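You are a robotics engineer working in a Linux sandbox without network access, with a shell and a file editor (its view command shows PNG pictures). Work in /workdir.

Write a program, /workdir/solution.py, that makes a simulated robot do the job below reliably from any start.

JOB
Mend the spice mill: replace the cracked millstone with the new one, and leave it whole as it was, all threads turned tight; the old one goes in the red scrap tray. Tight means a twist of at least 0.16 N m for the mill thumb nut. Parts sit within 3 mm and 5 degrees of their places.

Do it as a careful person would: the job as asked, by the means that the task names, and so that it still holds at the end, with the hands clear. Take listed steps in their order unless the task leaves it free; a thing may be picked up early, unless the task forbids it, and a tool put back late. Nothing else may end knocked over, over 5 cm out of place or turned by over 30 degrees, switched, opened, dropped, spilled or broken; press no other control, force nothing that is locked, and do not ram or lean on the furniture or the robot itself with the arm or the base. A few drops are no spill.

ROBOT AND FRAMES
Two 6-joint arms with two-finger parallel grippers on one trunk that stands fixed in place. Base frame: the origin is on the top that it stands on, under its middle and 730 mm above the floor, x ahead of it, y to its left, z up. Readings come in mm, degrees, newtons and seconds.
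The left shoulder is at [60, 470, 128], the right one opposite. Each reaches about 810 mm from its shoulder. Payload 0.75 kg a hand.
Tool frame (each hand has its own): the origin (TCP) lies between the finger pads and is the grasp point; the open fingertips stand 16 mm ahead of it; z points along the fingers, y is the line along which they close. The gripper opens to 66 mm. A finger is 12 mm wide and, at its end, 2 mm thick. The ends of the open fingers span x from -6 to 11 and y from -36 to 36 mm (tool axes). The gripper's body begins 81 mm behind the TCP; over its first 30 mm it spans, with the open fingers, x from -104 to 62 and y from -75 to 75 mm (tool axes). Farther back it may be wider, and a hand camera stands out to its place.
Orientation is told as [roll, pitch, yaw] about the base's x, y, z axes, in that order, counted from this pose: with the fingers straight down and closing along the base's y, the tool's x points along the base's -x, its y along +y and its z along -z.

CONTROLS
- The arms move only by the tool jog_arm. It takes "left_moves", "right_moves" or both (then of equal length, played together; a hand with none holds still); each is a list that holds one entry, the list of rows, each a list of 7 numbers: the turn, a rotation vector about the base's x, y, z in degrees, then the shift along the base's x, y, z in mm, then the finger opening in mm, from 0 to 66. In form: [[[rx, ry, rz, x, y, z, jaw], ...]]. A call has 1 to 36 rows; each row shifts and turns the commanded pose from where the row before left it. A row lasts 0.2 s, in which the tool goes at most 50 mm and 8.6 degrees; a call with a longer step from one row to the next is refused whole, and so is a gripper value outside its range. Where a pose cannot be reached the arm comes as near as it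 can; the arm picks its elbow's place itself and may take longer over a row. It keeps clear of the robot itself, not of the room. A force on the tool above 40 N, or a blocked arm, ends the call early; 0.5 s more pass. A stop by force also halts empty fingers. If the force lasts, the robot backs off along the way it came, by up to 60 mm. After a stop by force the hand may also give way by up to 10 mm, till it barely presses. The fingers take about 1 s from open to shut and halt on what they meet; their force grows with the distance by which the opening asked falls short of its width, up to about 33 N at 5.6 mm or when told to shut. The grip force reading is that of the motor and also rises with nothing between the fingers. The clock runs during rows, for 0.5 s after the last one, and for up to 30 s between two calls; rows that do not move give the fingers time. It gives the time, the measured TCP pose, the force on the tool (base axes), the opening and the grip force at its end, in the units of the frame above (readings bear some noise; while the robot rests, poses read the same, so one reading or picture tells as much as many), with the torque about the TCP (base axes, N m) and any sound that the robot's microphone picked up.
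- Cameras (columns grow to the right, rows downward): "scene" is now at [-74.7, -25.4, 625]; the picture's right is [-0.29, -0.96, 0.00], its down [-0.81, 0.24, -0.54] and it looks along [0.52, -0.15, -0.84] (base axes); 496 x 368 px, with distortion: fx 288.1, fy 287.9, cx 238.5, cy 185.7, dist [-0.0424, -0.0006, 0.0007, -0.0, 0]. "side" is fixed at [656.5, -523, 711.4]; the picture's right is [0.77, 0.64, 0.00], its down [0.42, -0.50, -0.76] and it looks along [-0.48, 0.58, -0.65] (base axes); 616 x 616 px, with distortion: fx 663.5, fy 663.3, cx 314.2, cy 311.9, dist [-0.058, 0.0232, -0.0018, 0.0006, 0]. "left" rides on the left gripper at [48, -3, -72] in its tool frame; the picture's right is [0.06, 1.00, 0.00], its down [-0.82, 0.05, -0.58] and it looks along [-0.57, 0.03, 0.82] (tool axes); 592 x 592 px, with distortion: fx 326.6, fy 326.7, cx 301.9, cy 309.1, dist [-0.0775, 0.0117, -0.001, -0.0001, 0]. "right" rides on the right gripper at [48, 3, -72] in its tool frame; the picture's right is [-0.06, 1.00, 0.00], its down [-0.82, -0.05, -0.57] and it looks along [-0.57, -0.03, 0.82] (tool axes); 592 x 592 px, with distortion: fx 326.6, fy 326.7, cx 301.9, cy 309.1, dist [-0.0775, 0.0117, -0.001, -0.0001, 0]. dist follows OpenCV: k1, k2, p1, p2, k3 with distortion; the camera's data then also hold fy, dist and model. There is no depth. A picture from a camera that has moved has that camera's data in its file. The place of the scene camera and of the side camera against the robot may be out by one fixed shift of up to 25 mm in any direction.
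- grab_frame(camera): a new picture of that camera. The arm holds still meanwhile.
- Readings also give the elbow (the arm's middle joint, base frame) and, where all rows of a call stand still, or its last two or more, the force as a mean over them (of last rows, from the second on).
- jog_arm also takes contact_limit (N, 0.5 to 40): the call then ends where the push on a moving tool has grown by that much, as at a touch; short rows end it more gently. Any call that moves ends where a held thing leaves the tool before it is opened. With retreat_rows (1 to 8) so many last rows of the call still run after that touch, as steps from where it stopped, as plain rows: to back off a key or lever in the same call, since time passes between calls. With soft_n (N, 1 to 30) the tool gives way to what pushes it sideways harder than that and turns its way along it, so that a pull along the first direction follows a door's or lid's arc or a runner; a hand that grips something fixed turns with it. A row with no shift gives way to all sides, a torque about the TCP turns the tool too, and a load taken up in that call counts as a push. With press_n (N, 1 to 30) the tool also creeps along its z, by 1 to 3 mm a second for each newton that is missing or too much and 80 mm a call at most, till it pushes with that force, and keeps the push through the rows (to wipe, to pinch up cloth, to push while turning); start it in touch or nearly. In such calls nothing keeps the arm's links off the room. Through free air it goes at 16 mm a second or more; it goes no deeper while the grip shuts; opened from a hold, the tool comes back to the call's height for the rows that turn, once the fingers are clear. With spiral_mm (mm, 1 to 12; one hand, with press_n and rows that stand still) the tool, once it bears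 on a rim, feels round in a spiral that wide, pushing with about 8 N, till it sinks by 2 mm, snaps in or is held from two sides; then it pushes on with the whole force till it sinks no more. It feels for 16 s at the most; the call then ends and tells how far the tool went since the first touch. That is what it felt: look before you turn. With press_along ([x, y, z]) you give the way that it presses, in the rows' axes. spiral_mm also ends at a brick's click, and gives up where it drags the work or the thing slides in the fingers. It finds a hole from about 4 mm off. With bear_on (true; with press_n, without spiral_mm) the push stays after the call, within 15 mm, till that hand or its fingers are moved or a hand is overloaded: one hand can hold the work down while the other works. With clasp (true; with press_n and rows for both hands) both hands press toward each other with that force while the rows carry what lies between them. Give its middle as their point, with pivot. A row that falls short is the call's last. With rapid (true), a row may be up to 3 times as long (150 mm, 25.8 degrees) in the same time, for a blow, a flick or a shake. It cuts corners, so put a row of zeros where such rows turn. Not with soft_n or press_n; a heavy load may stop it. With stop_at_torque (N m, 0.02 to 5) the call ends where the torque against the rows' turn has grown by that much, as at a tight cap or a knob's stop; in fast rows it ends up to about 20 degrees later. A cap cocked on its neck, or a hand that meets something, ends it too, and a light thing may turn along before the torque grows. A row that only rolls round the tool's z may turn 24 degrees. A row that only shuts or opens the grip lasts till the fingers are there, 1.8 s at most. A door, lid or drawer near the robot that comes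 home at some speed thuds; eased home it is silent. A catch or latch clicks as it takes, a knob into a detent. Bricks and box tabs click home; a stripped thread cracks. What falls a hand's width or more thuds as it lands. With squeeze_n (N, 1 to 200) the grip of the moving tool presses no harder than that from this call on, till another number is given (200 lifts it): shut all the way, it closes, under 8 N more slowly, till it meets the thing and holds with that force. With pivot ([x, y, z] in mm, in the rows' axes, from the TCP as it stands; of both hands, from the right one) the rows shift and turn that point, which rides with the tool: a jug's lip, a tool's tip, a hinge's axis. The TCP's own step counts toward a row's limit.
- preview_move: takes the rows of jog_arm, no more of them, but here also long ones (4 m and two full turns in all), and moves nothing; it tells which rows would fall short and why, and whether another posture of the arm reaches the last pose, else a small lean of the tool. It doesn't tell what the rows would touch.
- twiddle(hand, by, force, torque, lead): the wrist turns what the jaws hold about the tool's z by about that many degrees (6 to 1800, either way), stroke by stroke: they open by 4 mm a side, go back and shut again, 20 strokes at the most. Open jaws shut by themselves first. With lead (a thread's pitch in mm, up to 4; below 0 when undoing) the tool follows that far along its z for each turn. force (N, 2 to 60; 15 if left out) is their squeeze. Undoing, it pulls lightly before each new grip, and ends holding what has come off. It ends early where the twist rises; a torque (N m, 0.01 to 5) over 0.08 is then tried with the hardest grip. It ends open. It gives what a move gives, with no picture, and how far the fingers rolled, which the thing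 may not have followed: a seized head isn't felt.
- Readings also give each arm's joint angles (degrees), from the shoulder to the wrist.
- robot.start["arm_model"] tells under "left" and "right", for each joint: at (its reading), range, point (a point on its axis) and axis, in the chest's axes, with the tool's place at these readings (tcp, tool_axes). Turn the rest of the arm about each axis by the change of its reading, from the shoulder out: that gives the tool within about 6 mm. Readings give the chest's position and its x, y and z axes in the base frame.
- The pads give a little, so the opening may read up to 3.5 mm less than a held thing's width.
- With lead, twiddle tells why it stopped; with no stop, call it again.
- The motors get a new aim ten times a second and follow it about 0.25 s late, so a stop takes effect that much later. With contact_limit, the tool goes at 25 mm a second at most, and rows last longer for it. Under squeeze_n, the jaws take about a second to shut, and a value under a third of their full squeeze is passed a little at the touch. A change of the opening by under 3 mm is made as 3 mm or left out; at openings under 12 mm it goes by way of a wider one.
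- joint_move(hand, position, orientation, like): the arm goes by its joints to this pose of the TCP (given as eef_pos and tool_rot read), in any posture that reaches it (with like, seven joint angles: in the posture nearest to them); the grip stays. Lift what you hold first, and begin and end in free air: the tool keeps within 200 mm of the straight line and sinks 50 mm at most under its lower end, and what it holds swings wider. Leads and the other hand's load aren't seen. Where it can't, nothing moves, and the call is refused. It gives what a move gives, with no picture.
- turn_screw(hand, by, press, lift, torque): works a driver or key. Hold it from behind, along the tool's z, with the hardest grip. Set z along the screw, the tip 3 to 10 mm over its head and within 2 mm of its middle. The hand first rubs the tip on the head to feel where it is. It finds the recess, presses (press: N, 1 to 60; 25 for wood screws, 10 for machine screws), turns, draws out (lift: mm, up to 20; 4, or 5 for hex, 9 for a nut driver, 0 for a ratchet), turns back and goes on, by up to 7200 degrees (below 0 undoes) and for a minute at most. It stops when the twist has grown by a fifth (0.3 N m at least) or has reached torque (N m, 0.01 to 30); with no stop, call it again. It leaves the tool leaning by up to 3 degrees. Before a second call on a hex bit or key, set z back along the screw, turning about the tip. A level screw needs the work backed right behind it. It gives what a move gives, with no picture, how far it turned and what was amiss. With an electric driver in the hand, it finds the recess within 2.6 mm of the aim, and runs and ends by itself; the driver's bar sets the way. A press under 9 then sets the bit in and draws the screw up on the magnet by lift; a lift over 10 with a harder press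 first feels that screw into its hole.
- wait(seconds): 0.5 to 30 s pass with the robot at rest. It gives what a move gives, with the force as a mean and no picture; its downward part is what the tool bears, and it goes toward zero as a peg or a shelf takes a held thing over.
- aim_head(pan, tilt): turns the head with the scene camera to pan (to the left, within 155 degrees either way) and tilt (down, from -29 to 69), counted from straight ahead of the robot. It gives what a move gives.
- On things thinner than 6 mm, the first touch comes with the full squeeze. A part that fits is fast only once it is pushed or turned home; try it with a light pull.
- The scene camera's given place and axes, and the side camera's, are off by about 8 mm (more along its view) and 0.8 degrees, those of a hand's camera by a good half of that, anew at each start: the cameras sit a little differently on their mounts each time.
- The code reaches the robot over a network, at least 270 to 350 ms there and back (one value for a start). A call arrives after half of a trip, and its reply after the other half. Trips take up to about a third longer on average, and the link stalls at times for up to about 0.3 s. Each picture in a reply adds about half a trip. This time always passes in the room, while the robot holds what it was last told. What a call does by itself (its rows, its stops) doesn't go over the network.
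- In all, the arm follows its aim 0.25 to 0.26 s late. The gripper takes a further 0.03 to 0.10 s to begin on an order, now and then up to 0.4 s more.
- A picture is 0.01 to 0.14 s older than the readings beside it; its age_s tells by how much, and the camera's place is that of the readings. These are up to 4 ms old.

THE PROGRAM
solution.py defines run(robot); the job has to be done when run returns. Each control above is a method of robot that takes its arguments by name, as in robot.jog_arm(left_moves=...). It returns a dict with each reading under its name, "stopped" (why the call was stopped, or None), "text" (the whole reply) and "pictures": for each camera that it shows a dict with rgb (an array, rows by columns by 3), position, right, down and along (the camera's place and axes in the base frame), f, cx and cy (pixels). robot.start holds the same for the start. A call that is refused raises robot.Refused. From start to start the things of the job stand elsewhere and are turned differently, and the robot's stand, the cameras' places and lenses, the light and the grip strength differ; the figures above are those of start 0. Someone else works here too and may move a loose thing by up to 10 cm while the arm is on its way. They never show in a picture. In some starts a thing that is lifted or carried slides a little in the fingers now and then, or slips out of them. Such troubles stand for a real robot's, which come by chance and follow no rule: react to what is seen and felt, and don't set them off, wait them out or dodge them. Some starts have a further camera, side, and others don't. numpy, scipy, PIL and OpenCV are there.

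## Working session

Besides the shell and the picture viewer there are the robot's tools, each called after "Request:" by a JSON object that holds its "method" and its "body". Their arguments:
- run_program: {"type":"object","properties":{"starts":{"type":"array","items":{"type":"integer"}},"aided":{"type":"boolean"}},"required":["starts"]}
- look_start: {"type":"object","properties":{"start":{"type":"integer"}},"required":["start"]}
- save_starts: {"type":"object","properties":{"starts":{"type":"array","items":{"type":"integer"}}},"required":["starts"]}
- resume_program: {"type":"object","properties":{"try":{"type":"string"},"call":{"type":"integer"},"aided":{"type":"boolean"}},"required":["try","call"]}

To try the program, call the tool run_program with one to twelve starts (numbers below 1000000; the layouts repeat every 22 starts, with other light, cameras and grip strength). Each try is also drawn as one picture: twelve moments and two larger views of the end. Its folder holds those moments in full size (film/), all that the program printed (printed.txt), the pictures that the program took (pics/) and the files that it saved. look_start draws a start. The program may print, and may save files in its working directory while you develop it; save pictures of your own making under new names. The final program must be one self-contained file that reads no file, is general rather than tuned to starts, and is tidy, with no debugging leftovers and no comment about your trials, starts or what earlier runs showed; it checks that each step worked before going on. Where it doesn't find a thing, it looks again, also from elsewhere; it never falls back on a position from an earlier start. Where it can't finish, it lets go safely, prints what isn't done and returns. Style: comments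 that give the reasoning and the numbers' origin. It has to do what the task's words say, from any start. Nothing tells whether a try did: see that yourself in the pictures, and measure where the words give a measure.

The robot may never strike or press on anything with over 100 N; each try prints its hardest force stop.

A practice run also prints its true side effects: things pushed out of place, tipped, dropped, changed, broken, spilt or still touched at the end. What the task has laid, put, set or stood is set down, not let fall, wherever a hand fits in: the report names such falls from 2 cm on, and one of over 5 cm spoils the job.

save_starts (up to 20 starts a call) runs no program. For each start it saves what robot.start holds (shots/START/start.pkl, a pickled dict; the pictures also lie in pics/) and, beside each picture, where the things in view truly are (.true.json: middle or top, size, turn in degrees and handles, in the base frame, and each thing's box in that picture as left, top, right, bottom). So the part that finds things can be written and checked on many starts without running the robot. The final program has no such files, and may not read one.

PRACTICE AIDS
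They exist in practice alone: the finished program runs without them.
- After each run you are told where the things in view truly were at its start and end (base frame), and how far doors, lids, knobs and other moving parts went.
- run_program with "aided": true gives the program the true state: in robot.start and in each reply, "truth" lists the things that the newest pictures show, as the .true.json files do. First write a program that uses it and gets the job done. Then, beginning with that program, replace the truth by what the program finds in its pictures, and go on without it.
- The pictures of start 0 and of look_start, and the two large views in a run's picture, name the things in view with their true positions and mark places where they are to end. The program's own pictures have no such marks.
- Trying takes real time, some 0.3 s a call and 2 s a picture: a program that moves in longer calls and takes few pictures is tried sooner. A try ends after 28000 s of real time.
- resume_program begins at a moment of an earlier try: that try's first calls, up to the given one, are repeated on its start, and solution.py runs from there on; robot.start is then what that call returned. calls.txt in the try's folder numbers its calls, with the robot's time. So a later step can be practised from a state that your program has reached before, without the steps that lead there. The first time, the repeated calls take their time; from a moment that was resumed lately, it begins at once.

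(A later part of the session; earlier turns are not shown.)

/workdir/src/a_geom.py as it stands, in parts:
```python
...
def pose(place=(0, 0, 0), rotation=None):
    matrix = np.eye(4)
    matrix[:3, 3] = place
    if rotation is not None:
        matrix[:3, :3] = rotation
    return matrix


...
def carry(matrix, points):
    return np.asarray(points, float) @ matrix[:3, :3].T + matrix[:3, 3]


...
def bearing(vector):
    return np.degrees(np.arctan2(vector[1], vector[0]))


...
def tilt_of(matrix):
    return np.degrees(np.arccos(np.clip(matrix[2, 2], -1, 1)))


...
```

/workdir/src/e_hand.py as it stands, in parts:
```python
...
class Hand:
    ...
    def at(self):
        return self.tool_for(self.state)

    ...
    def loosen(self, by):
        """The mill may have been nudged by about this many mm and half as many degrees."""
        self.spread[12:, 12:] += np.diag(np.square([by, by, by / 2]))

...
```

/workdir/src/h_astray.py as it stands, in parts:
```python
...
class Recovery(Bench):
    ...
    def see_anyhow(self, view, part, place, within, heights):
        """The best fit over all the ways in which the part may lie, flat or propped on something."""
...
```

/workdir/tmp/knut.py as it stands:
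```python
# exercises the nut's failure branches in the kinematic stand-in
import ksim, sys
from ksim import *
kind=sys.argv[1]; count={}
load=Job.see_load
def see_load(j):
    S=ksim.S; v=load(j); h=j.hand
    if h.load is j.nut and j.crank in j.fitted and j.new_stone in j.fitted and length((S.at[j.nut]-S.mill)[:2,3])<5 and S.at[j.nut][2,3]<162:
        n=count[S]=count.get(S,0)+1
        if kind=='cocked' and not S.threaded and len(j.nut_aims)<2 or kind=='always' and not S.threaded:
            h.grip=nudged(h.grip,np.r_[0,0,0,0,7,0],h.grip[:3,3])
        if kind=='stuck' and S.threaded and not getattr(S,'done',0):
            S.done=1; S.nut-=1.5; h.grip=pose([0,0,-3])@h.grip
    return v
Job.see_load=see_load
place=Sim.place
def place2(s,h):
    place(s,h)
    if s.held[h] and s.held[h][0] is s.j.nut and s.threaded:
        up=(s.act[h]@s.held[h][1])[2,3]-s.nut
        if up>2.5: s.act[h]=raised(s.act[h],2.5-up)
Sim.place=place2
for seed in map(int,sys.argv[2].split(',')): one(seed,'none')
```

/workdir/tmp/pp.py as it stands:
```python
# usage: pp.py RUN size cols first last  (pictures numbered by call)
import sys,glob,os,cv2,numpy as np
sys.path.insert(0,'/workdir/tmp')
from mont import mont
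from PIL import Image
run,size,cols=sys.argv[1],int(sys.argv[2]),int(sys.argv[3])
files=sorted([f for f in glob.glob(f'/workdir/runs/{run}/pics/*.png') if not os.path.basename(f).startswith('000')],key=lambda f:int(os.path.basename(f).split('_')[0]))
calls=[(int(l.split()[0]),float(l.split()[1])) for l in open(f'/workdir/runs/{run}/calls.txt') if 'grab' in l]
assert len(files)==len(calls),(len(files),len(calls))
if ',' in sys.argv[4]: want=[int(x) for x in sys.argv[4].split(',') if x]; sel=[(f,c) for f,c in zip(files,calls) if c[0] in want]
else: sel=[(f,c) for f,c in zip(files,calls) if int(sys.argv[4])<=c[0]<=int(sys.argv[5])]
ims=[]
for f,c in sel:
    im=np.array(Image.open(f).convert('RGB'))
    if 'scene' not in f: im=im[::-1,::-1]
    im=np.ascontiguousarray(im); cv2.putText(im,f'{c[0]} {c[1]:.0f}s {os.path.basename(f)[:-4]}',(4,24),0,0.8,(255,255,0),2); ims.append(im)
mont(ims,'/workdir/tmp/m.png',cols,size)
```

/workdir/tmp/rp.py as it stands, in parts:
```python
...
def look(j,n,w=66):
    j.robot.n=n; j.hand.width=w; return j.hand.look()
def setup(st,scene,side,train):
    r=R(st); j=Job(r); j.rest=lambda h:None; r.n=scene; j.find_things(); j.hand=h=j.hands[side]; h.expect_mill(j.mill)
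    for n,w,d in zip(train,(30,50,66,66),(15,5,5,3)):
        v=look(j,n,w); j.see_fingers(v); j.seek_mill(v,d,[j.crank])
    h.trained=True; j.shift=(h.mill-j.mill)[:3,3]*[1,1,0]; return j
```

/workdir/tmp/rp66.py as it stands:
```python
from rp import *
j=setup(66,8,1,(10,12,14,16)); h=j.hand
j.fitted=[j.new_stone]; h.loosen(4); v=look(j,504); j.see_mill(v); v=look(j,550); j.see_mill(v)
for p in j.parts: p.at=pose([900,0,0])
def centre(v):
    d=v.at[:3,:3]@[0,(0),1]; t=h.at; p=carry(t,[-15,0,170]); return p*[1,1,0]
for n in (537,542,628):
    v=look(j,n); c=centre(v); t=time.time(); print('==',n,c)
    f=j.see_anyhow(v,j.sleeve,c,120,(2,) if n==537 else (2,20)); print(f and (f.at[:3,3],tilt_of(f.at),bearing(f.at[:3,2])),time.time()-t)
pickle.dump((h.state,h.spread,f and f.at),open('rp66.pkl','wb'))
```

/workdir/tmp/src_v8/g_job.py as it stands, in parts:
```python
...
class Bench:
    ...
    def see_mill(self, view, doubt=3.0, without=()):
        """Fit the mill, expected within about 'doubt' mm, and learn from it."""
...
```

```bash
cd /workdir; cat src/c_parts.py; sed -n 1,195p src/d_view.py; grep -n grab runs/029_start66/calls.txt | sed -n '100,175p' | cut -c1-80 | tr '\n' ';'
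```

```text
# --------------------------------------------------------------------------
# The parts.  Sizes come from fitting these models to hand camera pictures
# taken from all round.  Each origin is the middle of the part's underside.
# --------------------------------------------------------------------------

def hexagon(z0, z1, across_flats=15.1):
    return Prism(polygon(6, across_flats), z0, z1, (z0, z1), spacing=1.5)


def cylinder(radius, top):
    return Lathe([(0, 0, ''), (radius, 0, ''), (radius, top, ''), (0, top, '')])


# A square plinth with the fixed bed stone and the spindle.
BASE = Shape([Prism(polygon(4, 132), 0, 30.2, (0, 30.2), trim=10, spacing=6),
              Prism(polygon(4, 126.3), 30, 33.6, (33.6,), trim=10, spacing=6),
              Lathe([(0, 33, ''), (45.2, 33.6, 'rw'), (45.2, 49.6, 'r'), (43.2, 52, 'r'), (3.95, 52, 'w'),
                     (3.95, 150, 'w'), (3.95, 162, ''), (3, 162.9, 'r'), (0, 162.9, '')])], 163)
STONE = Shape([Lathe([(4.4, 0, ''), (42, 0, 'rw'), (42, 18.1, 'r'), (40, 20.4, 'r'), (13, 20.4, 'rw'),
                      (13, 33, 'r'), (4.4, 33, '')]),
               hexagon(33, 41.1),
               Marks([ring(4.4, 41.1)] + [ring(3.1, 20.4, 17.1 * heading(60 * k)) for k in range(6)])], 41)
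SLEEVE = Shape([Lathe([(4.5, 0, ''), (12.4, 0, 'rw'), (12.4, 8.8, 'r'), (10.05, 9.5, 'w'), (10.05, 54.4, 'r'),
                       (4.5, 54.4, '')]),
                hexagon(54.4, 65.7), Marks([ring(4.5, 65.7)])], 66)
HOOD = Shape([Lathe([(46.2, 0, 'r'), (49.8, 0, ''), (49.8, 2.1, 'r'), (47.9, 2.2, 'w'), (47.9, 41.3, 'r'),
                     (46.2, 44.9, 'rw'), (23, 54.5, 'rw'), (23, 67.5, 'r'), (20.9, 67.5, 'r'), (20.9, 53, 'r'),
                     (40, 36, '')])], 68)
HOPPER = Shape([Lathe([(16.3, 0, 'r'), (19, 0, 'rw'), (19, 10, ''), (23.1, 10, 'w'), (28.7, 17.8, 'rw'),
                       (28.7, 36.2, 'r'), (26.6, 36.2, 'r'), (26.6, 20.5, 'r'), (16.3, 11.4, 'r')])], 36)
# The crank's arm runs along its x, from the hub with the six-sided hole to the knob.
CRANK = Shape([Lathe([(9.3, 0, ''), (13.05, 0, 'rw'), (13.05, 12, 'r'), (9.3, 12, '')]),
               Marks(Prism(polygon(6, 15.6), 12, 12, (12,), trim=0.3, spacing=1.5).lines),
               Prism([(10, -6.9), (76, -6.9), (76, 6.9), (10, 6.9)], 0, 4, ()),
               Marks([line((14, y, 4), (58, y, 4)) for y in (-6.9, 6.9)]),
               Lathe([(0, 4, ''), (6, 9, ''), (10, 17, 'w'), (10, 31.5, 'rw'), (5, 37, 'r'), (0, 37, '')], (66, 0))],
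              12)
NUT = Shape([Lathe([(4.25, 0, ''), (10.8, 0, 'rw'), (10.8, 4.5, ''), (14.9, 4.5, 'rw'), (14.9, 13.5, ''),
                    (14.2, 14.8, 'r'), (4.25, 14.8, 'r')])], 15)
TRAY = Shape([Prism(polygon(4, 2) * [76, 66], 0, 12, (0,), trim=16, spacing=5),
              Prism(polygon(4, 2) * [79, 69], 12, 30, (30,), trim=16, spacing=5)], 30)

# Things that are only kept clear of: the tray's walls, the robot's post, which leans back,
# and the foot of an arm.  The last two are as large as preview_move takes them to be.
WALLS = Shape([Prism(polygon(4, 2) * size + sign * np.array(middle), 0, 30, ())
               for size, middle in (((79, 3), (0, 66)), ((3, 69), (76, 0))) for sign in (1, -1)], 30)
POST_AXIS = turn([0, -13.5, 0])
POST = Shape([cylinder(52, 90), (cylinder(22, 640), pose(rotation=POST_AXIS))], 640)
FOOT = Shape([cylinder(115, 85), cylinder(45, 200)], 200)

# The least and the greatest tints (see View.tints) that each shape shows, glints and shade
# included.  The polished sleeve also mirrors the table.
BRASS = (0.18, -4, -1.2), (0.7, 0.05, 1)
TINTS = {STONE: ((0.03, 0.0, -0.6), (0.3, 0.4, 1)), SLEEVE: ((-0.15, -0.3, -1.3), (0.3, 0.4, 1.2)),
         HOOD: BRASS, NUT: BRASS, HOPPER: ((-4, 0.3, -2), (-0.05, 2, 1)), CRANK: ((0.04, -0.35, -2), (0.55, 0.35, 0.3))}

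OPEN = 66.0   # the gripper's widest opening
SPINDLE_TOP = 163.0
TRAY_FLOOR = 4.0


class Part:
    """A loose part, how it is handled, and what is known about it.

    radius  half its greatest width
    seat    height of its underside on the mill
    hold    height on the part at which the pads take it
    width   its width there
    squeeze the grip in N: all there is for metal and stone, less for the thin hopper
    tight   heights of its underside at which it has to pass a close fit
    period  the turn after which it fits again (None for round parts)
    rests   the ways it can lie when it has fallen over: its tilt, and its turn about its own axis"""

    def __init__(self, name, shape, radius, seat, hold, width, squeeze, tight, period=None, rests=()):
        self.name, self.shape, self.radius, self.seat, self.hold = name, shape, radius, seat, hold
        self.width, self.squeeze, self.tight, self.period, self.rests = width, squeeze, tight, period, rests
        self.opening = min(OPEN, width + 20)
        self.at = np.eye(4)             # where it was last seen off the mill
        self.on_mill = pose(seat * UP)  # its pose in the mill's frame
        self.hand = None                # the hand that has set it aside
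        self.lost = False               # whether it has to be looked for, and perhaps stood up again
        self.awkward = False            # whether it lies where it cannot be taken in the usual way
        self.tried = []                 # poses of the tool in which picking it up has failed
# --------------------------------------------------------------------------
# Pictures, and fitting a shape's edges to them.
# --------------------------------------------------------------------------

class Fit:
    """A pose found in a picture.  'support' is the share of the edge points that
    should be in sight and do lie on an edge, 'spread' the covariance of the pose."""

    def __init__(self, at, support=0.0, count=0, score=0.0, spread=None):
        self.at, self.support, self.count, self.score, self.spread = at, support, count, score, spread


class View:
    """One picture with its camera.  'at' is the camera's pose (x right, y down,
    z ahead) and 'blinds' lists the (shape, pose) pairs that may hide things."""

    def __init__(self, picture):
        self.rgb = np.ascontiguousarray(picture['rgb'][..., :3])
        self.size = np.array(self.rgb.shape[1::-1])
        self.focal = np.array([picture['f'], picture.get('fy', picture['f'])], float)
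        self.middle = np.array([picture['cx'], picture['cy']], float)
        self.lens = np.array(picture.get('dist', np.zeros(5)), float)
        self.at = pose(picture['position'],
                       squared(np.column_stack([picture[axis] for axis in ('right', 'down', 'along')])))
        self.blinds = []
        # The square root gives edges in the shade a weight like that of lit ones.
        self.tone = cv2.GaussianBlur(16 * np.sqrt(self.rgb.astype(np.float32) + 4), (0, 0), 0.7)
        self.ridges = {}

    def tints(self):
        """Logarithms of red over green, of blue over green and of green, counted
        from those of the green table top; so light and colour cast drop out."""
        light = np.log(cv2.GaussianBlur(self.rgb.astype(np.float32), (0, 0), 1) + 6)
        tints = np.dstack([light[..., 0] - light[..., 1], light[..., 2] - light[..., 1], light[..., 1]])
        lit = tints[::3, ::3][light[::3, ::3, 1] > np.log(45)]
        green = -lit[:, 0] - 0.25 * np.maximum(lit[:, 1], -0.4)
        table = np.median(lit[green >= np.percentile(green, 80)], 0)
        return tints - np.median(lit[abs(lit - table)[:, :2].max(1) < 0.1], 0)

    def project(self, points):
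        local = (np.asarray(points, float) - self.at[:3, 3]) @ self.at[:3, :3]
        depth = np.maximum(local[..., 2], 1.0)
        x, y = local[..., 0] / depth, local[..., 1] / depth
        r2 = np.minimum(x * x + y * y, 3.0)
        k1, k2, p1, p2, k3 = self.lens
        gain = 1 + r2 * (k1 + r2 * (k2 + r2 * k3))
        return np.stack([x * gain + 2 * p1 * x * y + p2 * (r2 + 2 * x * x),
                         y * gain + 2 * p2 * x * y + p1 * (r2 + 2 * y * y)], -1) * self.focal + self.middle

    def holds(self, pixels, margin=0):
        return ((pixels >= margin) & (pixels <= self.size - 1 - margin)).all(-1)

    def in_sight(self, points, blinds):
        """Which points lie in the picture with no solid between them and the lens."""
        seen = self.holds(self.project(points), 5)
        towards = self.at[:3, 3] - points
        far = length(towards)
        # Fine steps near the point, where its own part hides it; coarser ones beyond.
        steps = np.cumsum(np.linspace(0.6, 3.4, 130))
        for shape, at in blinds:
            ids = np.flatnonzero(seen)
            share = np.minimum(steps / far[ids, None], 0.9)
            path = points[ids, None] + share[..., None] * towards[ids, None]
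            seen[ids] = ~shape.solid(carry(inverse(at), path)).any(1)
        return seen

    def outline(self, shape, at, blinds=()):
        """The shape's edge points in sight, in its own frame, with their tangents."""
        edges = shape.edges(carry(inverse(at), self.at[:3, 3]))
        points, tangents = (np.vstack(part) for part in zip(*edges))
        own = [] if isinstance(shape, Fingers) else [(shape, at)]
        seen = self.in_sight(carry(at, points), own + list(blinds) + self.blinds)
        return points[seen], tangents[seen]

    def across(self, points, tangents, at):
        """Pixels of edge points, and unit normals of the edges there."""
        pixels = self.project(carry(at, points))
        along = self.project(carry(at, points + 0.1 * tangents)) - pixels
        return pixels, along[:, ::-1] * [1, -1] / (length(along)[:, None] + 1e-9)

    def steps_across(self, pixels, normals, reach):
        """Offsets and weights of the four clearest colour steps along each normal."""
        offsets = np.arange(-reach - 1, reach + 1.01, 0.5)
        probes = pixels[:, None] + offsets[:, None] * normals[:, None]
        along = (normals[:, ::-1] * [1, -1])[:, None]
        profile = sum(cv2.remap(self.tone, (probes + k * along).astype(np.float32), None, cv2.INTER_LINEAR,
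                                borderMode=cv2.BORDER_REPLICATE) for k in (-1.5, -0.5, 0.5, 1.5)) / 4
        slope = length(profile[:, 2:] - profile[:, :-2])
        before, here, after = slope[:, :-2], slope[:, 1:-1], slope[:, 2:]
        peaks = np.where((here >= after) & (here > before), here, 0)
        exact = offsets[2:-2] + 0.25 * (before - after) / np.minimum(before - 2 * here + after, -1e-6)
        best = np.argsort(-peaks, 1)[:, :4]
        strength = np.take_along_axis(peaks, best, 1)
        # Grain stays under a slope of about 2.5 a pixel; from 14 on a step is beyond doubt.
        weight = np.sqrt(np.clip((strength - 2.5) / 11.5, 0, 1))
        return np.where(strength > 0, np.take_along_axis(exact, best, 1), 0), weight

    def ridge_maps(self, slack):
        """Edge strength for eight directions, each edge widened by 'slack' pixels."""
        if slack not in self.ridges:
            soft = cv2.GaussianBlur(self.tone, (0, 0), 1.0)
            dx, dy = cv2.Sobel(soft, -1, 1, 0) / 8, cv2.Sobel(soft, -1, 0, 1) / 8
            slopes = np.array([length(dx * np.float32(c) + dy * np.float32(s))
                               for c, s, _ in (heading(22.5 * k) for k in range(8))])
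            clear = np.sqrt(np.clip((slopes - 1.5) / 9, 0, 1)) * (slopes / (slopes.max(0) + 1e-6)) ** 8
            brush = cv2.getStructuringElement(cv2.MORPH_ELLIPSE, (2 * slack + 1,) * 2)
            self.ridges[slack] = np.array([cv2.blur(cv2.dilate(layer, brush), (slack + 1 | 1,) * 2)
                                           for layer in clear])
        return self.ridges[slack]

    def sweep(self, shape, guess, shifts, blinds=(), slack=2, keep=4):
        """Coarse search: the best few distinct poses among the guess's shifts."""
        points, tangents = self.outline(shape, guess, blinds)
        if len(points) < 10:
            return [(0.0, guess)]
        points, tangents = (part[::len(points) // 250 + 1] for part in (points, tangents))
        normals = self.across(points, tangents, guess)[1]
        layer = np.round(np.degrees(np.arctan2(normals[:, 1], normals[:, 0])) / 22.5).astype(int) % 8
        pixels = np.round(self.project(carry(guess, points) + shifts[:, None])).astype(int)
        inside = self.holds(pixels)
        pixels = np.clip(pixels, 0, self.size - 1)
        scores = (self.ridge_maps(slack)[layer, pixels[..., 1], pixels[..., 0]] * inside).mean(1)
        found = []
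        for _ in range(keep):
            best = scores.argmax()
            if scores[best] <= 0:
                break
            found.append((scores[best], pose(shifts[best]) @ guess))
            scores[abs(pixels[:, ::10] - pixels[best, ::10]).max(-1).mean(1) < 2 * slack + 1] = 0
        return found or [(0.0, guess)]

    def refine(self, shape, start, prior, doubt, blinds=(), reaches=(7, 4, 2.5)):
        """Pull the shape's edges onto the picture's.  'doubt' gives the standard
        deviations of the prior pose: three shifts, three turns about its middle."""
        at, stiffness = start, np.diag(1 / np.asarray(doubt, float) ** 2)
        middle = shape.height / 2 * UP
        for stage, reach in enumerate(reaches):
            if stage != 1:
                points, tangents = self.outline(shape, at, blinds)
            if len(points) < 10:
                return Fit(start)
            anchors, normals = self.across(points, tangents, at)
            offsets, weights = self.steps_across(anchors, normals, reach)
            rows = np.arange(len(points))
            for width in reach * np.array([0.6, 0.45, 0.33, 0.27]):
                world, pivot = carry(at, points), carry(at, middle)
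                pixels = self.project(world)
                gaps = offsets - ((pixels - anchors) * normals).sum(1)[:, None]
                belief = weights * np.exp(-0.5 * (gaps / width) ** 2)
                choice = belief.argmax(1)
                gap, belief = gaps[rows, choice], belief[rows, choice]
                moves = [np.broadcast_to(axis, world.shape) for axis in np.eye(3)]
                moves += [np.cross(np.radians(axis), world - pivot) for axis in np.eye(3)]
                slopes = np.column_stack([((self.project(world + 0.05 * move) - pixels) * normals).sum(1) / 0.05
                                          for move in moves])
                # Neighbouring points share their errors, so each counts as if good to 1.5 px.
                weighted = slopes.T * belief / 1.5 ** 2
                strayed = np.r_[pivot - carry(prior, middle), turn_vector(at @ inverse(prior))]
                firmness = weighted @ slopes + stiffness
                at = nudged(at, np.linalg.solve(firmness, weighted @ gap - stiffness @ strayed), pivot)
        support = np.mean((abs(gap) < 1.0) & (belief > 0.15))
        penalty = 0.5 * strayed @ stiffness @ strayed
        return Fit(at, support, len(points), (belief.sum() - penalty) / (len(points) + 10), np.linalg.inv(firmness))

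    def starts(self, shape, guesses, within, blinds, tries):
        """The likeliest poses up to 'within' mm sideways of these guesses."""
        # Steps of about three pixels, coarser (with wider edges) for a wide search.
        pixel = length(carry(guesses[0], shape.height / 2 * UP) - self.at[:3, 3]) / self.focal[0]
        slack = int(np.clip(within / pixel / 25, 2, 5))
        ticks = np.arange(0, within + 1e-6, 1.4 * slack * pixel)
        ticks = np.r_[-ticks[:0:-1], ticks]
        shifts = np.array([(x, y, 0) for x in ticks for y in ticks])
        starts = [start for guess in guesses
                  for start in self.sweep(shape, guess, shifts, blinds, slack, min(tries, 5))]
        return [at for _, at in sorted(starts, key=lambda start: -start[0])[:tries]]

    def find(self, shape, prior, doubt, within, yaws=(0,), blinds=(), tries=3):
        """Search sideways and over some yaws, then refine."""
        starts = self.starts(shape, [prior @ upright((0, 0, 0), yaw) for yaw in yaws], within, blinds, tries)
        return max((self.refine(shape, start, prior, doubt, blinds) for start in starts), key=lambda fit: fit.score)

    def settle(self, shape, fit, prior, doubt, pivot, blinds=()):
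        """Rings look much alike when a part is tilted and shifted together, so a fit
        can stick there.  Jog it about a point of the part for as long as that helps."""
        for size in (1.0, 1.0, 0.5, 0.5):
            point, before = carry(fit.at, pivot), fit
            sight = (point - self.at[:3, 3]) / length(point - self.at[:3, 3])
            jogs = np.array([[*(4 * sight), 0, 0, 0], [0, 0, 0, *(5 * self.at[:3, 0])],
                             [0, 0, 0, *(5 * np.cross(self.at[:3, 0], UP))]])
            fit = max([fit] + [self.refine(shape, nudged(fit.at, size * jog, point), prior, doubt, blinds, (10, 5, 2.5))
                               for jog in (*jogs, *-jogs)], key=lambda other: other.score)
            if fit.score < before.score + 0.01 and fit.support > 0.6:
                break
        return fit
704:704 1552.9 s grab_frame;712:712 1572.5 s grab_frame;732:732 1608.2 s grab_frame;735:735 1623.0 s grab_frame;738:738 1628.8 s grab_frame;742:742 1648.1 s grab_frame;745:745 1660.4 s grab_frame;753:753 1679.4 s grab_frame;765:765 1693.1 s grab_frame;773:773 1712.3 s grab_frame;792:792 1739.2 s grab_frame;794:794 1749.8 s grab_frame;796:796 1757.8 s grab_frame;802:802 1766.5 s grab_frame;816:816 1783.0 s grab_frame;823:823 1808.8 s grab_frame;829:829 1827.5 s grab_frame;858:858 1859.2 s grab_frame;868:868 1873.2 s grab_frame;869:869 1873.7 s grab_frame;872:872 1880.2 s grab_frame;878:878 1889.7 s grab_frame;889:889 1902.9 s grab_frame;892:892 1911.3 s grab_frame;898:898 1920.4 s grab_frame;930:930 1957.2 s grab_frame;938:938 1968.0 s grab_frame;939:939 1968.5 s grab_frame;942:942 1975.0 s grab_frame;948:948 1983.7 s grab_frame;959:959 1996.5 s grab_frame;966:966 2009.6 s grab_frame;985:985 2032.7 s grab_frame;992:992 2047.2 s grab_frame;993:993 2047.8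 s grab_frame;996:996 2055.0 s grab_frame;1002:1002 2064.7 s grab_frame;1012:1012 2076.1 s grab_frame;1019:1019 2090.2 s grab_frame;1027:1027 2101.3 s grab_frame;1035:1035 2113.6 s grab_frame;1045:1045 2128.2 s grab_frame;1046:1046 2128.7 s grab_frame;1049:1049 2135.6 s grab_frame;1055:1055 2144.0 s grab_frame;1065:1065 2155.4 s grab_frame;1073:1073 2176.6 s grab_frame;1079:1079 2186.7 s grab_frame;1088:1088 2197.6 s grab_frame;1091:1091 2210.1 s grab_frame;1094:1094 2219.5 s grab_frame;1103:1103 2240.1 s grab_frame;1113:1113 2262.1 s grab_frame;1116:1116 2273.7 s grab_frame;1128:1128 2296.6 s grab_frame;1139:1139 2319.7 s grab_frame;1148:1148 2340.2 s grab_frame;1174:1174 2389.0 s grab_frame;1196:1196 2431.2 s grab_frame;1214:1214 2458.0 s grab_frame;1215:1215 2458.5 s grab_frame;1217:1217 2463.0 s grab_frame;
```

```bash
cd /workdir/tmp; time python3 rp66.py 2>&1 | tail -40
```

```text
scene [168.85 -81.04 -22.23] 0.76 [178.52 183.84 -15.79] 0.97 [ 112.16 -313.15  -11.88] 0.83
 fingers [-2.14 -1.48  1.37  0.3   0.46  0.01] 0.96
 mill [ 16.73 -11.47  -2.27  -2.59  -1.98   2.28] 0.74 693 
 fingers [ 0.13  0.02 -0.22  0.17 -0.01  0.03] 1.0
 mill [ 0.21 -0.39 -0.36 -0.12  0.26 -0.04] 0.77 669 
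 fingers [-0.03 -0.05 -0.08 -0.06 -0.02 -0.06] 0.97
 mill [ 0.16 -0.23  0.19  0.12  0.03  0.08] 0.75 669 
 fingers [-0.02 -0.01 -0.11 -0.02  0.05 -0.01] 0.94
 mill [-0.11 -0.15 -0.23 -0.06 -0.06 -0.05] 0.77 652 
 mill [ 0.04 -0.09  0.72  0.05  0.1  -0.01] 0.58 677 
 mill [-0.43 -1.35 -0.52  0.78 -0.26 -0.08] 0.6 663 
== 537 [ -11.51 -162.14    0.  ]
 anyhow drive sleeve [ -30.85 -216.18   -1.8 ] 87.4 0.63 0.43 195 
 anyhow drive sleeve [ -26.22 -215.54    1.46] 90.84 0.53 0.34 141 
 anyhow drive sleeve [ -33.13 -216.6    -1.35] 86.53 0.59 0.38 202 
 anyhow drive sleeve [ -29.96 -236.82    7.04] 6.6 0.48 0.27 195 
None 7.313481330871582
== 542 [-106.61 -271.29    0.  ]
 anyhow drive sleeve [ -46.63 -282.67   11.42] 4.67 0.56 0.39 195 
 anyhow drive sleeve [ -48.45 -276.68    1.47] 7.13 0.6 0.42 195 
 anyhow drive sleeve [ -45.7  -276.03   -9.11] 7.73 0.58 0.39 196 
 anyhow drive sleeve [ -33.8  -213.69   -8.93] 99.24 0.64 0.44 191 
None 13.680132389068604
== 628 [-104.39 -269.32    0.  ]
 anyhow drive sleeve [ -33.37 -213.15   -9.36] 99.0 0.7 0.47 191 
 anyhow drive sleeve [ -34.81 -218.9     2.21] 89.69 0.59 0.37 189 
 anyhow drive sleeve [ -46.23 -282.75    8.33] 3.24 0.58 0.38 196 
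 anyhow drive sleeve [ -32.65 -222.88    9.17] 89.64 0.57 0.37 145 
(array([ -39.52, -182.41,    9.05]), np.float64(98.99629502096518), np.float64(-75.61275619774251)) 12.952144622802734
real	0m44.590s
user	0m43.691s
sys	0m0.708s
```

```bash
cd /workdir; grep -n "Part(" -A1 src/*.py | head -40; grep -n "def laid" -A14 src/b_shape.py; grep -n "def credible" -A22 src/g_job.py; python3 tmp/pp.py 029_start66 500 3 "537,542,628,631,634,638,"; grep -n grab runs/029_start66/calls.txt | awk '$1+0>600 && $1+0<700' | cut -c1-40 | tr '\n' ';'
```

```text
src/g_job.py:26:        self.old_stone = Part('cracked millstone', STONE, 42, 52, 29, 26, 200, (163,), 60)
src/g_job.py:27:        self.new_stone = Part('new millstone', STONE, 42, 52, 29, 26, 200, (163,), 60)
src/g_job.py:28:        self.sleeve = Part('drive sleeve', SLEEVE, 12.4, 85, 44, 20, 200, (154, 93), 60, [(91, 0)])
src/g_job.py:29:        self.hood = Part('mill hood', HOOD, 49.8, 33.8, 62, 46, 200, (52,), None, [(90, 0), (137, 0), (180, 0)])
src/g_job.py:30:        self.hopper = Part('mill hopper', HOPPER, 28.7, 92, 26, 57.4, 15, (102,), None, [(54, 0), (90, 0), (180, 0)])
src/g_job.py:31:        self.crank = Part('mill crank', CRANK, 45, 140.3, 8.5, 26, 200, (151,), 360, [(90, 90), (90, -90)])
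src/g_job.py:32:        self.nut = Part('mill thumb nut', NUT, 14.9, 152.8, 9.5, 30, 200, (163,), None, [(90, 0), (180, 0)])
src/g_job.py-33-        self.fitted = [self.old_stone, self.sleeve, self.hood, self.hopper, self.crank, self.nut]
142:    def laid(self, place, tilt, towards, spin=0):
143-        """The pose in which it rests on a place with its top tilted towards a bearing."""
144-        at = pose(rotation=turn(tilt * heading(towards + 90)) @ turn((towards + spin) * UP))
145-        return pose(place - self.foot(at)) @ at
146-
147-
148-class Fingers:
149-    """Both fingers in the tool frame.  The corners were triangulated from hand
150-    camera pictures at several openings: the tip, 16 mm ahead of the TCP, spans
151-    x = -1.5 to 8.4; the inner face recedes by 1 in 10 and the back by 4.4 in 10."""
152-
153-    height = 0.0
154-
155-    def __init__(self, opening):
156-        self.half = opening / 2
410:    def credible(self, view, part, fit):
411-        """Edges alone also fit the mill, the other parts and the leaflet's drawings.  So a part has
412-        to be mostly in sight, have its own colour, rest on something, and not be inside anything."""
413-        if not fit:
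414-            return False
415-        mill, foot, points = self.mill_shape([part]), part.shape.foot(fit.at), carry(fit.at, part.shape.stuff)
416-        seen = view.in_sight(points, view.blinds + [(mill, self.hand.mill)])
417-        if seen.mean() < 0.4 or foot[2] < -12 or self.leaflet[cell_of(foot - self.shift)] < 0:
418-            return False
419-        columns, rows = np.round(view.project(points[seen])).astype(int).T
420-        tints, (least, most) = view.tints[rows, columns], TINTS[part.shape]
421-        on_mill = carry(inverse(self.hand.mill), points)
422-        # The new stone's place is known from the head's picture only, to about 12 mm.
423-        gaps = np.min([other.shape.gaps(carry(inverse(other.at), points))
424-                       for other in self.parts if other not in (part, *self.fitted)] + [np.full(len(points), 99)], 0)
425-        return (((tints > least) & (tints < most)).all(1).mean() > 0.45
426-                and (mill.solid(on_mill) | (gaps < -12)).mean() < 0.2
427-                and (foot[2] < 16 or min(gaps.min(), mill.gaps(on_mill).min()) < 6))
428-
429-    def find_on_table(self, part):
430-        """Look for a part where it was left, and as far round about as someone may have moved it."""
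431-        hand, place = self.hand, part.at[:3, 3] * [1, 1, 0]
432-        hand.jaw = OPEN
602:602 1275.5 s grab_frame;613:613 1304.5 s grab_frame;616:616 1309.9 s grab_frame;619:619 1329.9 s grab_frame;621:621 1335.4 s grab_frame;624:624 1340.0 s grab_frame;626:626 1358.9 s grab_frame;628:628 1383.8 s grab_frame;631:631 1408.0 s grab_frame;634:634 1422.6 s grab_frame;641:641 1436.0 s grab_frame;653:653 1449.8 s grab_frame;661:661 1477.6 s grab_frame;680:680 1501.4 s grab_frame;682:682 1512.1 s grab_frame;685:685 1525.1 s grab_frame;692:692 1538.8 s grab_frame;
```

View /workdir/tmp/m.png

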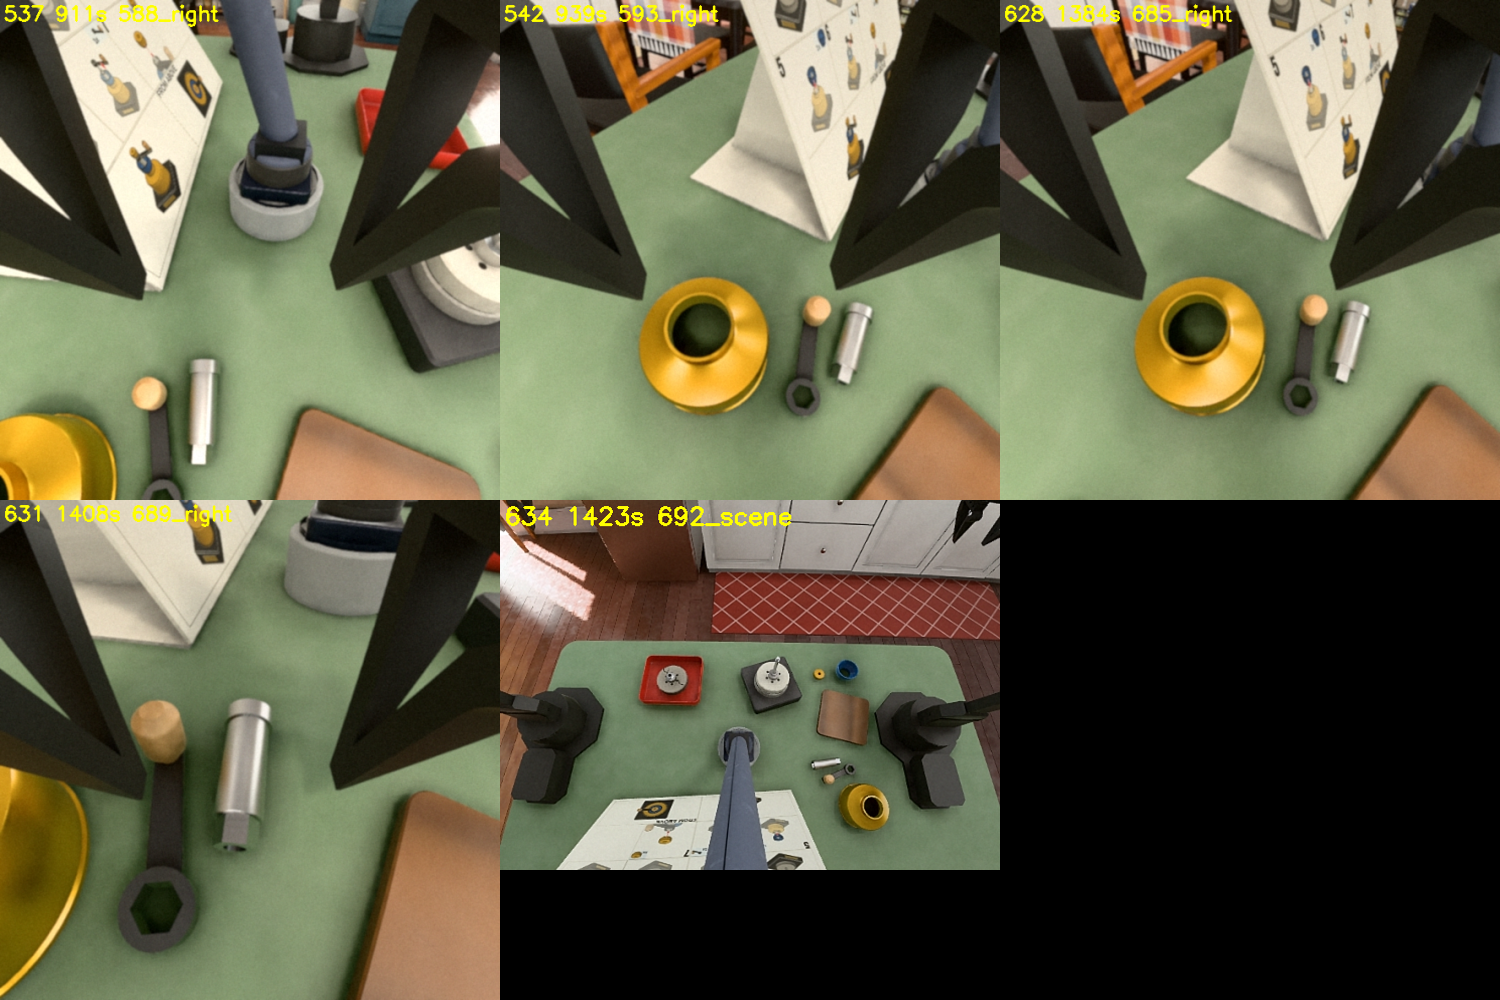

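```bash
cd /workdir/tmp; cat > rp66b.py <<'EOF'
from rp import *
j=setup(66,8,1,(10,12,14,16)); h=j.hand
j.fitted=[j.new_stone]; h.loosen(4); v=look(j,504); j.see_mill(v); v=look(j,550); j.see_mill(v)
for p in j.parts: p.at=pose([900,0,0])
def centre(v):
    d=v.at[:3,:3]@[0,(0),1]; t=h.at; p=carry(t,[-15,0,170]); return p*[1,1,0]
for rests in ([(91,0),(91,20),(91,40)],[(91,0),(91,30)]):
  j.sleeve.rests=rests
  for n in (537,542,628):
    v=look(j,n); c=centre(v); t=time.time(); print('==',n,c)
    f=j.see_anyhow(v,j.sleeve,c,120,(2,) if n==537 else (2,20)); print(f and (f.at[:3,3],tilt_of(f.at),bearing(f.at[:3,2])),time.time()-t)
  v=look(j,631); f=j.see_anyhow(v,j.sleeve,np.array([-33,-213,0.]),15,(2,)); print('close',f and (f.at[:3,3],tilt_of(f.at),bearing(f.at[:3,2])))
j.sleeve.rests=[(91,0)]
v=look(j,631); f=j.see_anyhow(v,j.sleeve,np.array([-33,-213,0.]),15,(2,)); print('close',f and (f.at[:3,3],tilt_of(f.at),bearing(f.at[:3,2])))
EOF
time python3 rp66b.py 2>&1 | tail -52
```

```text
 mill [-0.43 -1.35 -0.52  0.78 -0.26 -0.08] 0.6 663 
== 537 [ -11.51 -162.14    0.  ]
 anyhow drive sleeve [ -30.85 -216.18   -1.8 ] 87.4 0.63 0.43 195 
 anyhow drive sleeve [ -31.85 -216.17    0.72] 90.35 0.58 0.38 166 
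 anyhow drive sleeve [ -31.89 -216.17    0.54] 90.82 0.55 0.35 159 
 anyhow drive sleeve [ -26.07 -215.43    0.8 ] 90.26 0.57 0.36 139 
None 10.184953212738037
== 542 [-106.61 -271.29    0.  ]
 anyhow drive sleeve [ -46.63 -282.67   11.42] 4.67 0.56 0.39 195 
 anyhow drive sleeve [ -34.02 -214.06   -7.82] 98.21 0.6 0.4 193 
 anyhow drive sleeve [ -33.78 -224.38   12.78] 89.88 0.54 0.39 150 
 anyhow drive sleeve [ -48.45 -276.68    1.47] 7.13 0.6 0.42 195 
None 19.11389923095703
== 628 [-104.39 -269.32    0.  ]
 anyhow drive sleeve [ -33.37 -213.15   -9.36] 99.0 0.7 0.47 191 
 anyhow drive sleeve [ -31.88 -212.38   -9.28] 96.55 0.57 0.39 190 
 anyhow drive sleeve [ -34.81 -218.9     2.21] 89.69 0.59 0.37 189 
 anyhow drive sleeve [ -33.34 -213.16   -9.13] 98.31 0.66 0.46 193 
(array([ -39.52, -182.41,    9.05]), np.float64(98.99629502096518), np.float64(-75.61275619774251)) 19.942033767700195
 anyhow drive sleeve [ -30.96 -214.93   -3.52] 91.31 0.73 0.48 188 
 anyhow drive sleeve [ -30.49 -214.09   -4.06] 93.56 0.47 0.31 188 
 anyhow drive sleeve [ -27.39 -215.05   -2.68] 86.56 0.48 0.33 139 
 anyhow drive sleeve [ -30.46 -214.12   -3.72] 92.59 0.46 0.29 188 
close (array([ -34.99, -182.98,    9.08]), np.float64(91.31055992190896), np.float64(-79.6871191119865))
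== 537 [ -11.51 -162.14    0.  ]
 anyhow drive sleeve [ -30.85 -216.18   -1.8 ] 87.4 0.63 0.43 195 
 anyhow drive sleeve [ -31.94 -216.25    0.65] 90.37 0.56 0.37 159 
 anyhow drive sleeve [ -25.38 -215.68    1.84] 90.78 0.54 0.36 137 
 anyhow drive sleeve [ -26.22 -215.54    1.46] 90.84 0.53 0.34 141 
None 8.609028577804565
== 542 [-106.61 -271.29    0.  ]
 anyhow drive sleeve [ -46.63 -282.67   11.42] 4.67 0.56 0.39 195 
 anyhow drive sleeve [ -48.45 -276.68    1.47] 7.13 0.6 0.42 195 
 anyhow drive sleeve [ -45.7  -276.03   -9.11] 7.73 0.58 0.39 196 
 anyhow drive sleeve [ -33.8  -213.69   -8.93] 99.24 0.64 0.44 191 
None 15.66966700553894
== 628 [-104.39 -269.32    0.  ]
 anyhow drive sleeve [ -33.37 -213.15   -9.36] 99.0 0.7 0.47 191 
 anyhow drive sleeve [ -33.89 -213.33   -9.38] 98.65 0.68 0.47 191 
 anyhow drive sleeve [ -34.81 -218.9     2.21] 89.69 0.59 0.37 189 
 anyhow drive sleeve [ -46.23 -282.75    8.33] 3.24 0.58 0.38 196 
(array([ -39.56, -182.42,    9.  ]), np.float64(98.65142097142605), np.float64(-75.81423446684185)) 16.3585422039032
 anyhow drive sleeve [ -30.96 -214.93   -3.52] 91.31 0.73 0.48 188 
 anyhow drive sleeve [ -27.35 -215.04   -2.77] 86.91 0.46 0.31 139 
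 anyhow drive sleeve [ -25.7  -215.69   -0.24] 88.0 0.48 0.3 137 
 anyhow drive sleeve [ -27.3  -215.01   -2.7 ] 86.96 0.47 0.31 139 
close (array([ -34.99, -182.98,    9.08]), np.float64(91.31055992190639), np.float64(-79.68711911198602))
 anyhow drive sleeve [ -30.96 -214.93   -3.52] 91.31 0.73 0.48 188 
 anyhow drive sleeve [ -26.97 -214.9    -2.85] 85.77 0.47 0.33 141 
 anyhow drive sleeve [ -31.45 -205.95   -2.45] 44.81 0.52 0.29 181 
 anyhow drive sleeve [ -32.8  -202.84   -7.29] 37.5 0.52 0.23 104 
close (array([ -34.99, -182.98,    9.08]), np.float64(91.31055992192255), np.float64(-79.68711911198183))
real	1m57.912s
user	1m56.759s
sys	0m1.116s
```

```bash
cd /workdir; grep -n "see_anyhow\|search_round" -r src tmp/ksim.py tmp/harness.py tmp/knut.py; grep -n "def see_anyhow" -A16 tmp/ksim.py; sed -n 429,470p src/g_job.py; cat runs/029_start65/printed.txt
```

```text
src/h_astray.py:57:    def see_anyhow(self, view, part, place, within, heights):
src/h_astray.py:78:    def search_round(self, part, place, heights):
src/h_astray.py:85:        fit = self.see_anyhow(self.look_at(place, 170), part, place, 120, heights)
src/h_astray.py:92:            close = self.see_anyhow(view, part, foot * [1, 1, 0], 15, (2, foot[2]) if foot[2] > 8 else (2,))
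src/h_astray.py:106:                fit = self.search_round(part, place, heights)
tmp/ksim.py:190:    def see_anyhow(j,view,p,place,within,heights):
tmp/ksim.py:199:    for f in (survey,find_things,see_mill,see_part,see_on_mill,see_load,see_tray,credible,see_anyhow): setattr(Job,f.__name__,f)
190:    def see_anyhow(j,view,p,place,within,heights):
191-        S.clock+=12; f=Fit(S.at[p].copy(),.8,100,.65)
192-        return f if abs((p.shape.foot(f.at)-place)[:2]).max()<within+8 and S.sees(view,p)[0] and credible(j,view,p,f) else None
193-    pick_up=Job.pick_up
194-    def moving(j,p,*a):
195-        if S.mode in('move','all') and not S.moved and S.rng.random()<.25:
196-            S.moved=True; at=S.free_place(p,S.at[p][:3,3]+S.rng.uniform(40,100)*heading(S.rng.uniform(0,360)),3,False)
197-            if length((at-S.at[p])[:2,3])<105 and tilt_of(S.at[p])<12: S.at[p]=at; S.events.append(f'move {p.name[-6:]} {at[:2,3].round()} @{S.n}'); dbg('SIM',S.events[-1])
198-        return pick_up(j,p,*a)
199-    for f in (survey,find_things,see_mill,see_part,see_on_mill,see_load,see_tray,credible,see_anyhow): setattr(Job,f.__name__,f)
200-    Job.see_fingers=lambda j,v:True; Job.pick_up=moving
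201-    init=Job.__init__
202-    def bound(j,r): init(j,r); r.bind(j)
203-    Job.__init__=bound
204-def one(seed,mode):
205-    global S
206-    S=Sim(seed,mode); out=io.StringIO(); t=time.time()
    def find_on_table(self, part):
        """Look for a part where it was left, and as far round about as someone may have moved it."""
        hand, place = self.hand, part.at[:3, 3] * [1, 1, 0]
        hand.jaw = OPEN
        view = self.look_at(place + part.shape.height * UP, 120)
        for within in (25, 120):
            fit = self.see_part(view, part, upright(place + 3 * UP, yaw_of(part.at)), within,
                                range(0, part.period or 1, 15), [(self.mill_shape(), hand.mill)], 10)
            if (fit and within < 50 and fit.support > 0.8) or self.credible(view, part, fit):
                part.at = fit.at
                return
        self.lose(part, part.at)
        raise Trouble(f'the {part.name} is not where it was left')

    def pick_up(self, part, grasp, hover, handle=None, width=None):
        """Take a part from the table; grasp(pose) gives the tool's pose for it."""
        hand, goal = self.hand, grasp(part.at)
        dbg('PICK UP', part.name, hand.arm.posture(goal))
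        way = part.at[:3, 2] if handle is None else -goal[:3, 2]
        hand.jaw = min(OPEN, (width or part.width) + 20)
        part.tried.append(goal)
        self.approach(pose(hover * way) @ goal, PAD)
        fit = self.see_part(hand.look(), part, part.at, 6)
        if not fit or length(gap_between(goal, grasp(fit.at), PAD)[:2]) > 8:
            raise Trouble(f'the {part.name} has moved')
        part.at = fit.at
        hand.descend(grasp(part.at), PAD, way)
        self.close(part, part.at, None, handle, width)
        part.tried = []
        hand.rise(15, PAD)
        self.see_load()

    # ---- Putting ----

    def lower(self, at, tight, last, guided=-np.inf):
        """Lower the held part along the z of the pose 'at', slowly near the heights in
        'tight', down to the height 'last'.  Gives whether something held it up.  Below
        the height 'guided' the mill leads the part, and the hand goes along with that."""
        hand = self.hand
        mouth, track = hand.grip[:3, 3], at @ inverse(hand.grip)
        height, free = hand.goal[2, 3] - track[2, 3], [np.clip(hand.force, -4, 3)]
        while height > last:
Trouble: the mill hopper is not in the hand
Trouble: the mill crank lies awkwardly
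Trouble: the mill crank lies awkwardly
Trouble: the nut has not taken the thread
Trouble: the nut has not taken the thread
Trouble: the hand is held back
Trouble: stopped in row 5 (left hand): the arm was blocked (hand on something outside); the commanded pose is now the measured one
Trouble: the hand is held back
Trouble: the arm does not reach there
Trouble: the hand is held back
Trouble: stopped in row 1 (left hand): the force on the tool passed its limit at 40 N (the readings are from after the stop); the commanded pose is now the measured one
Giving up.
Not done: turn the thumb nut tight; check the crank
```

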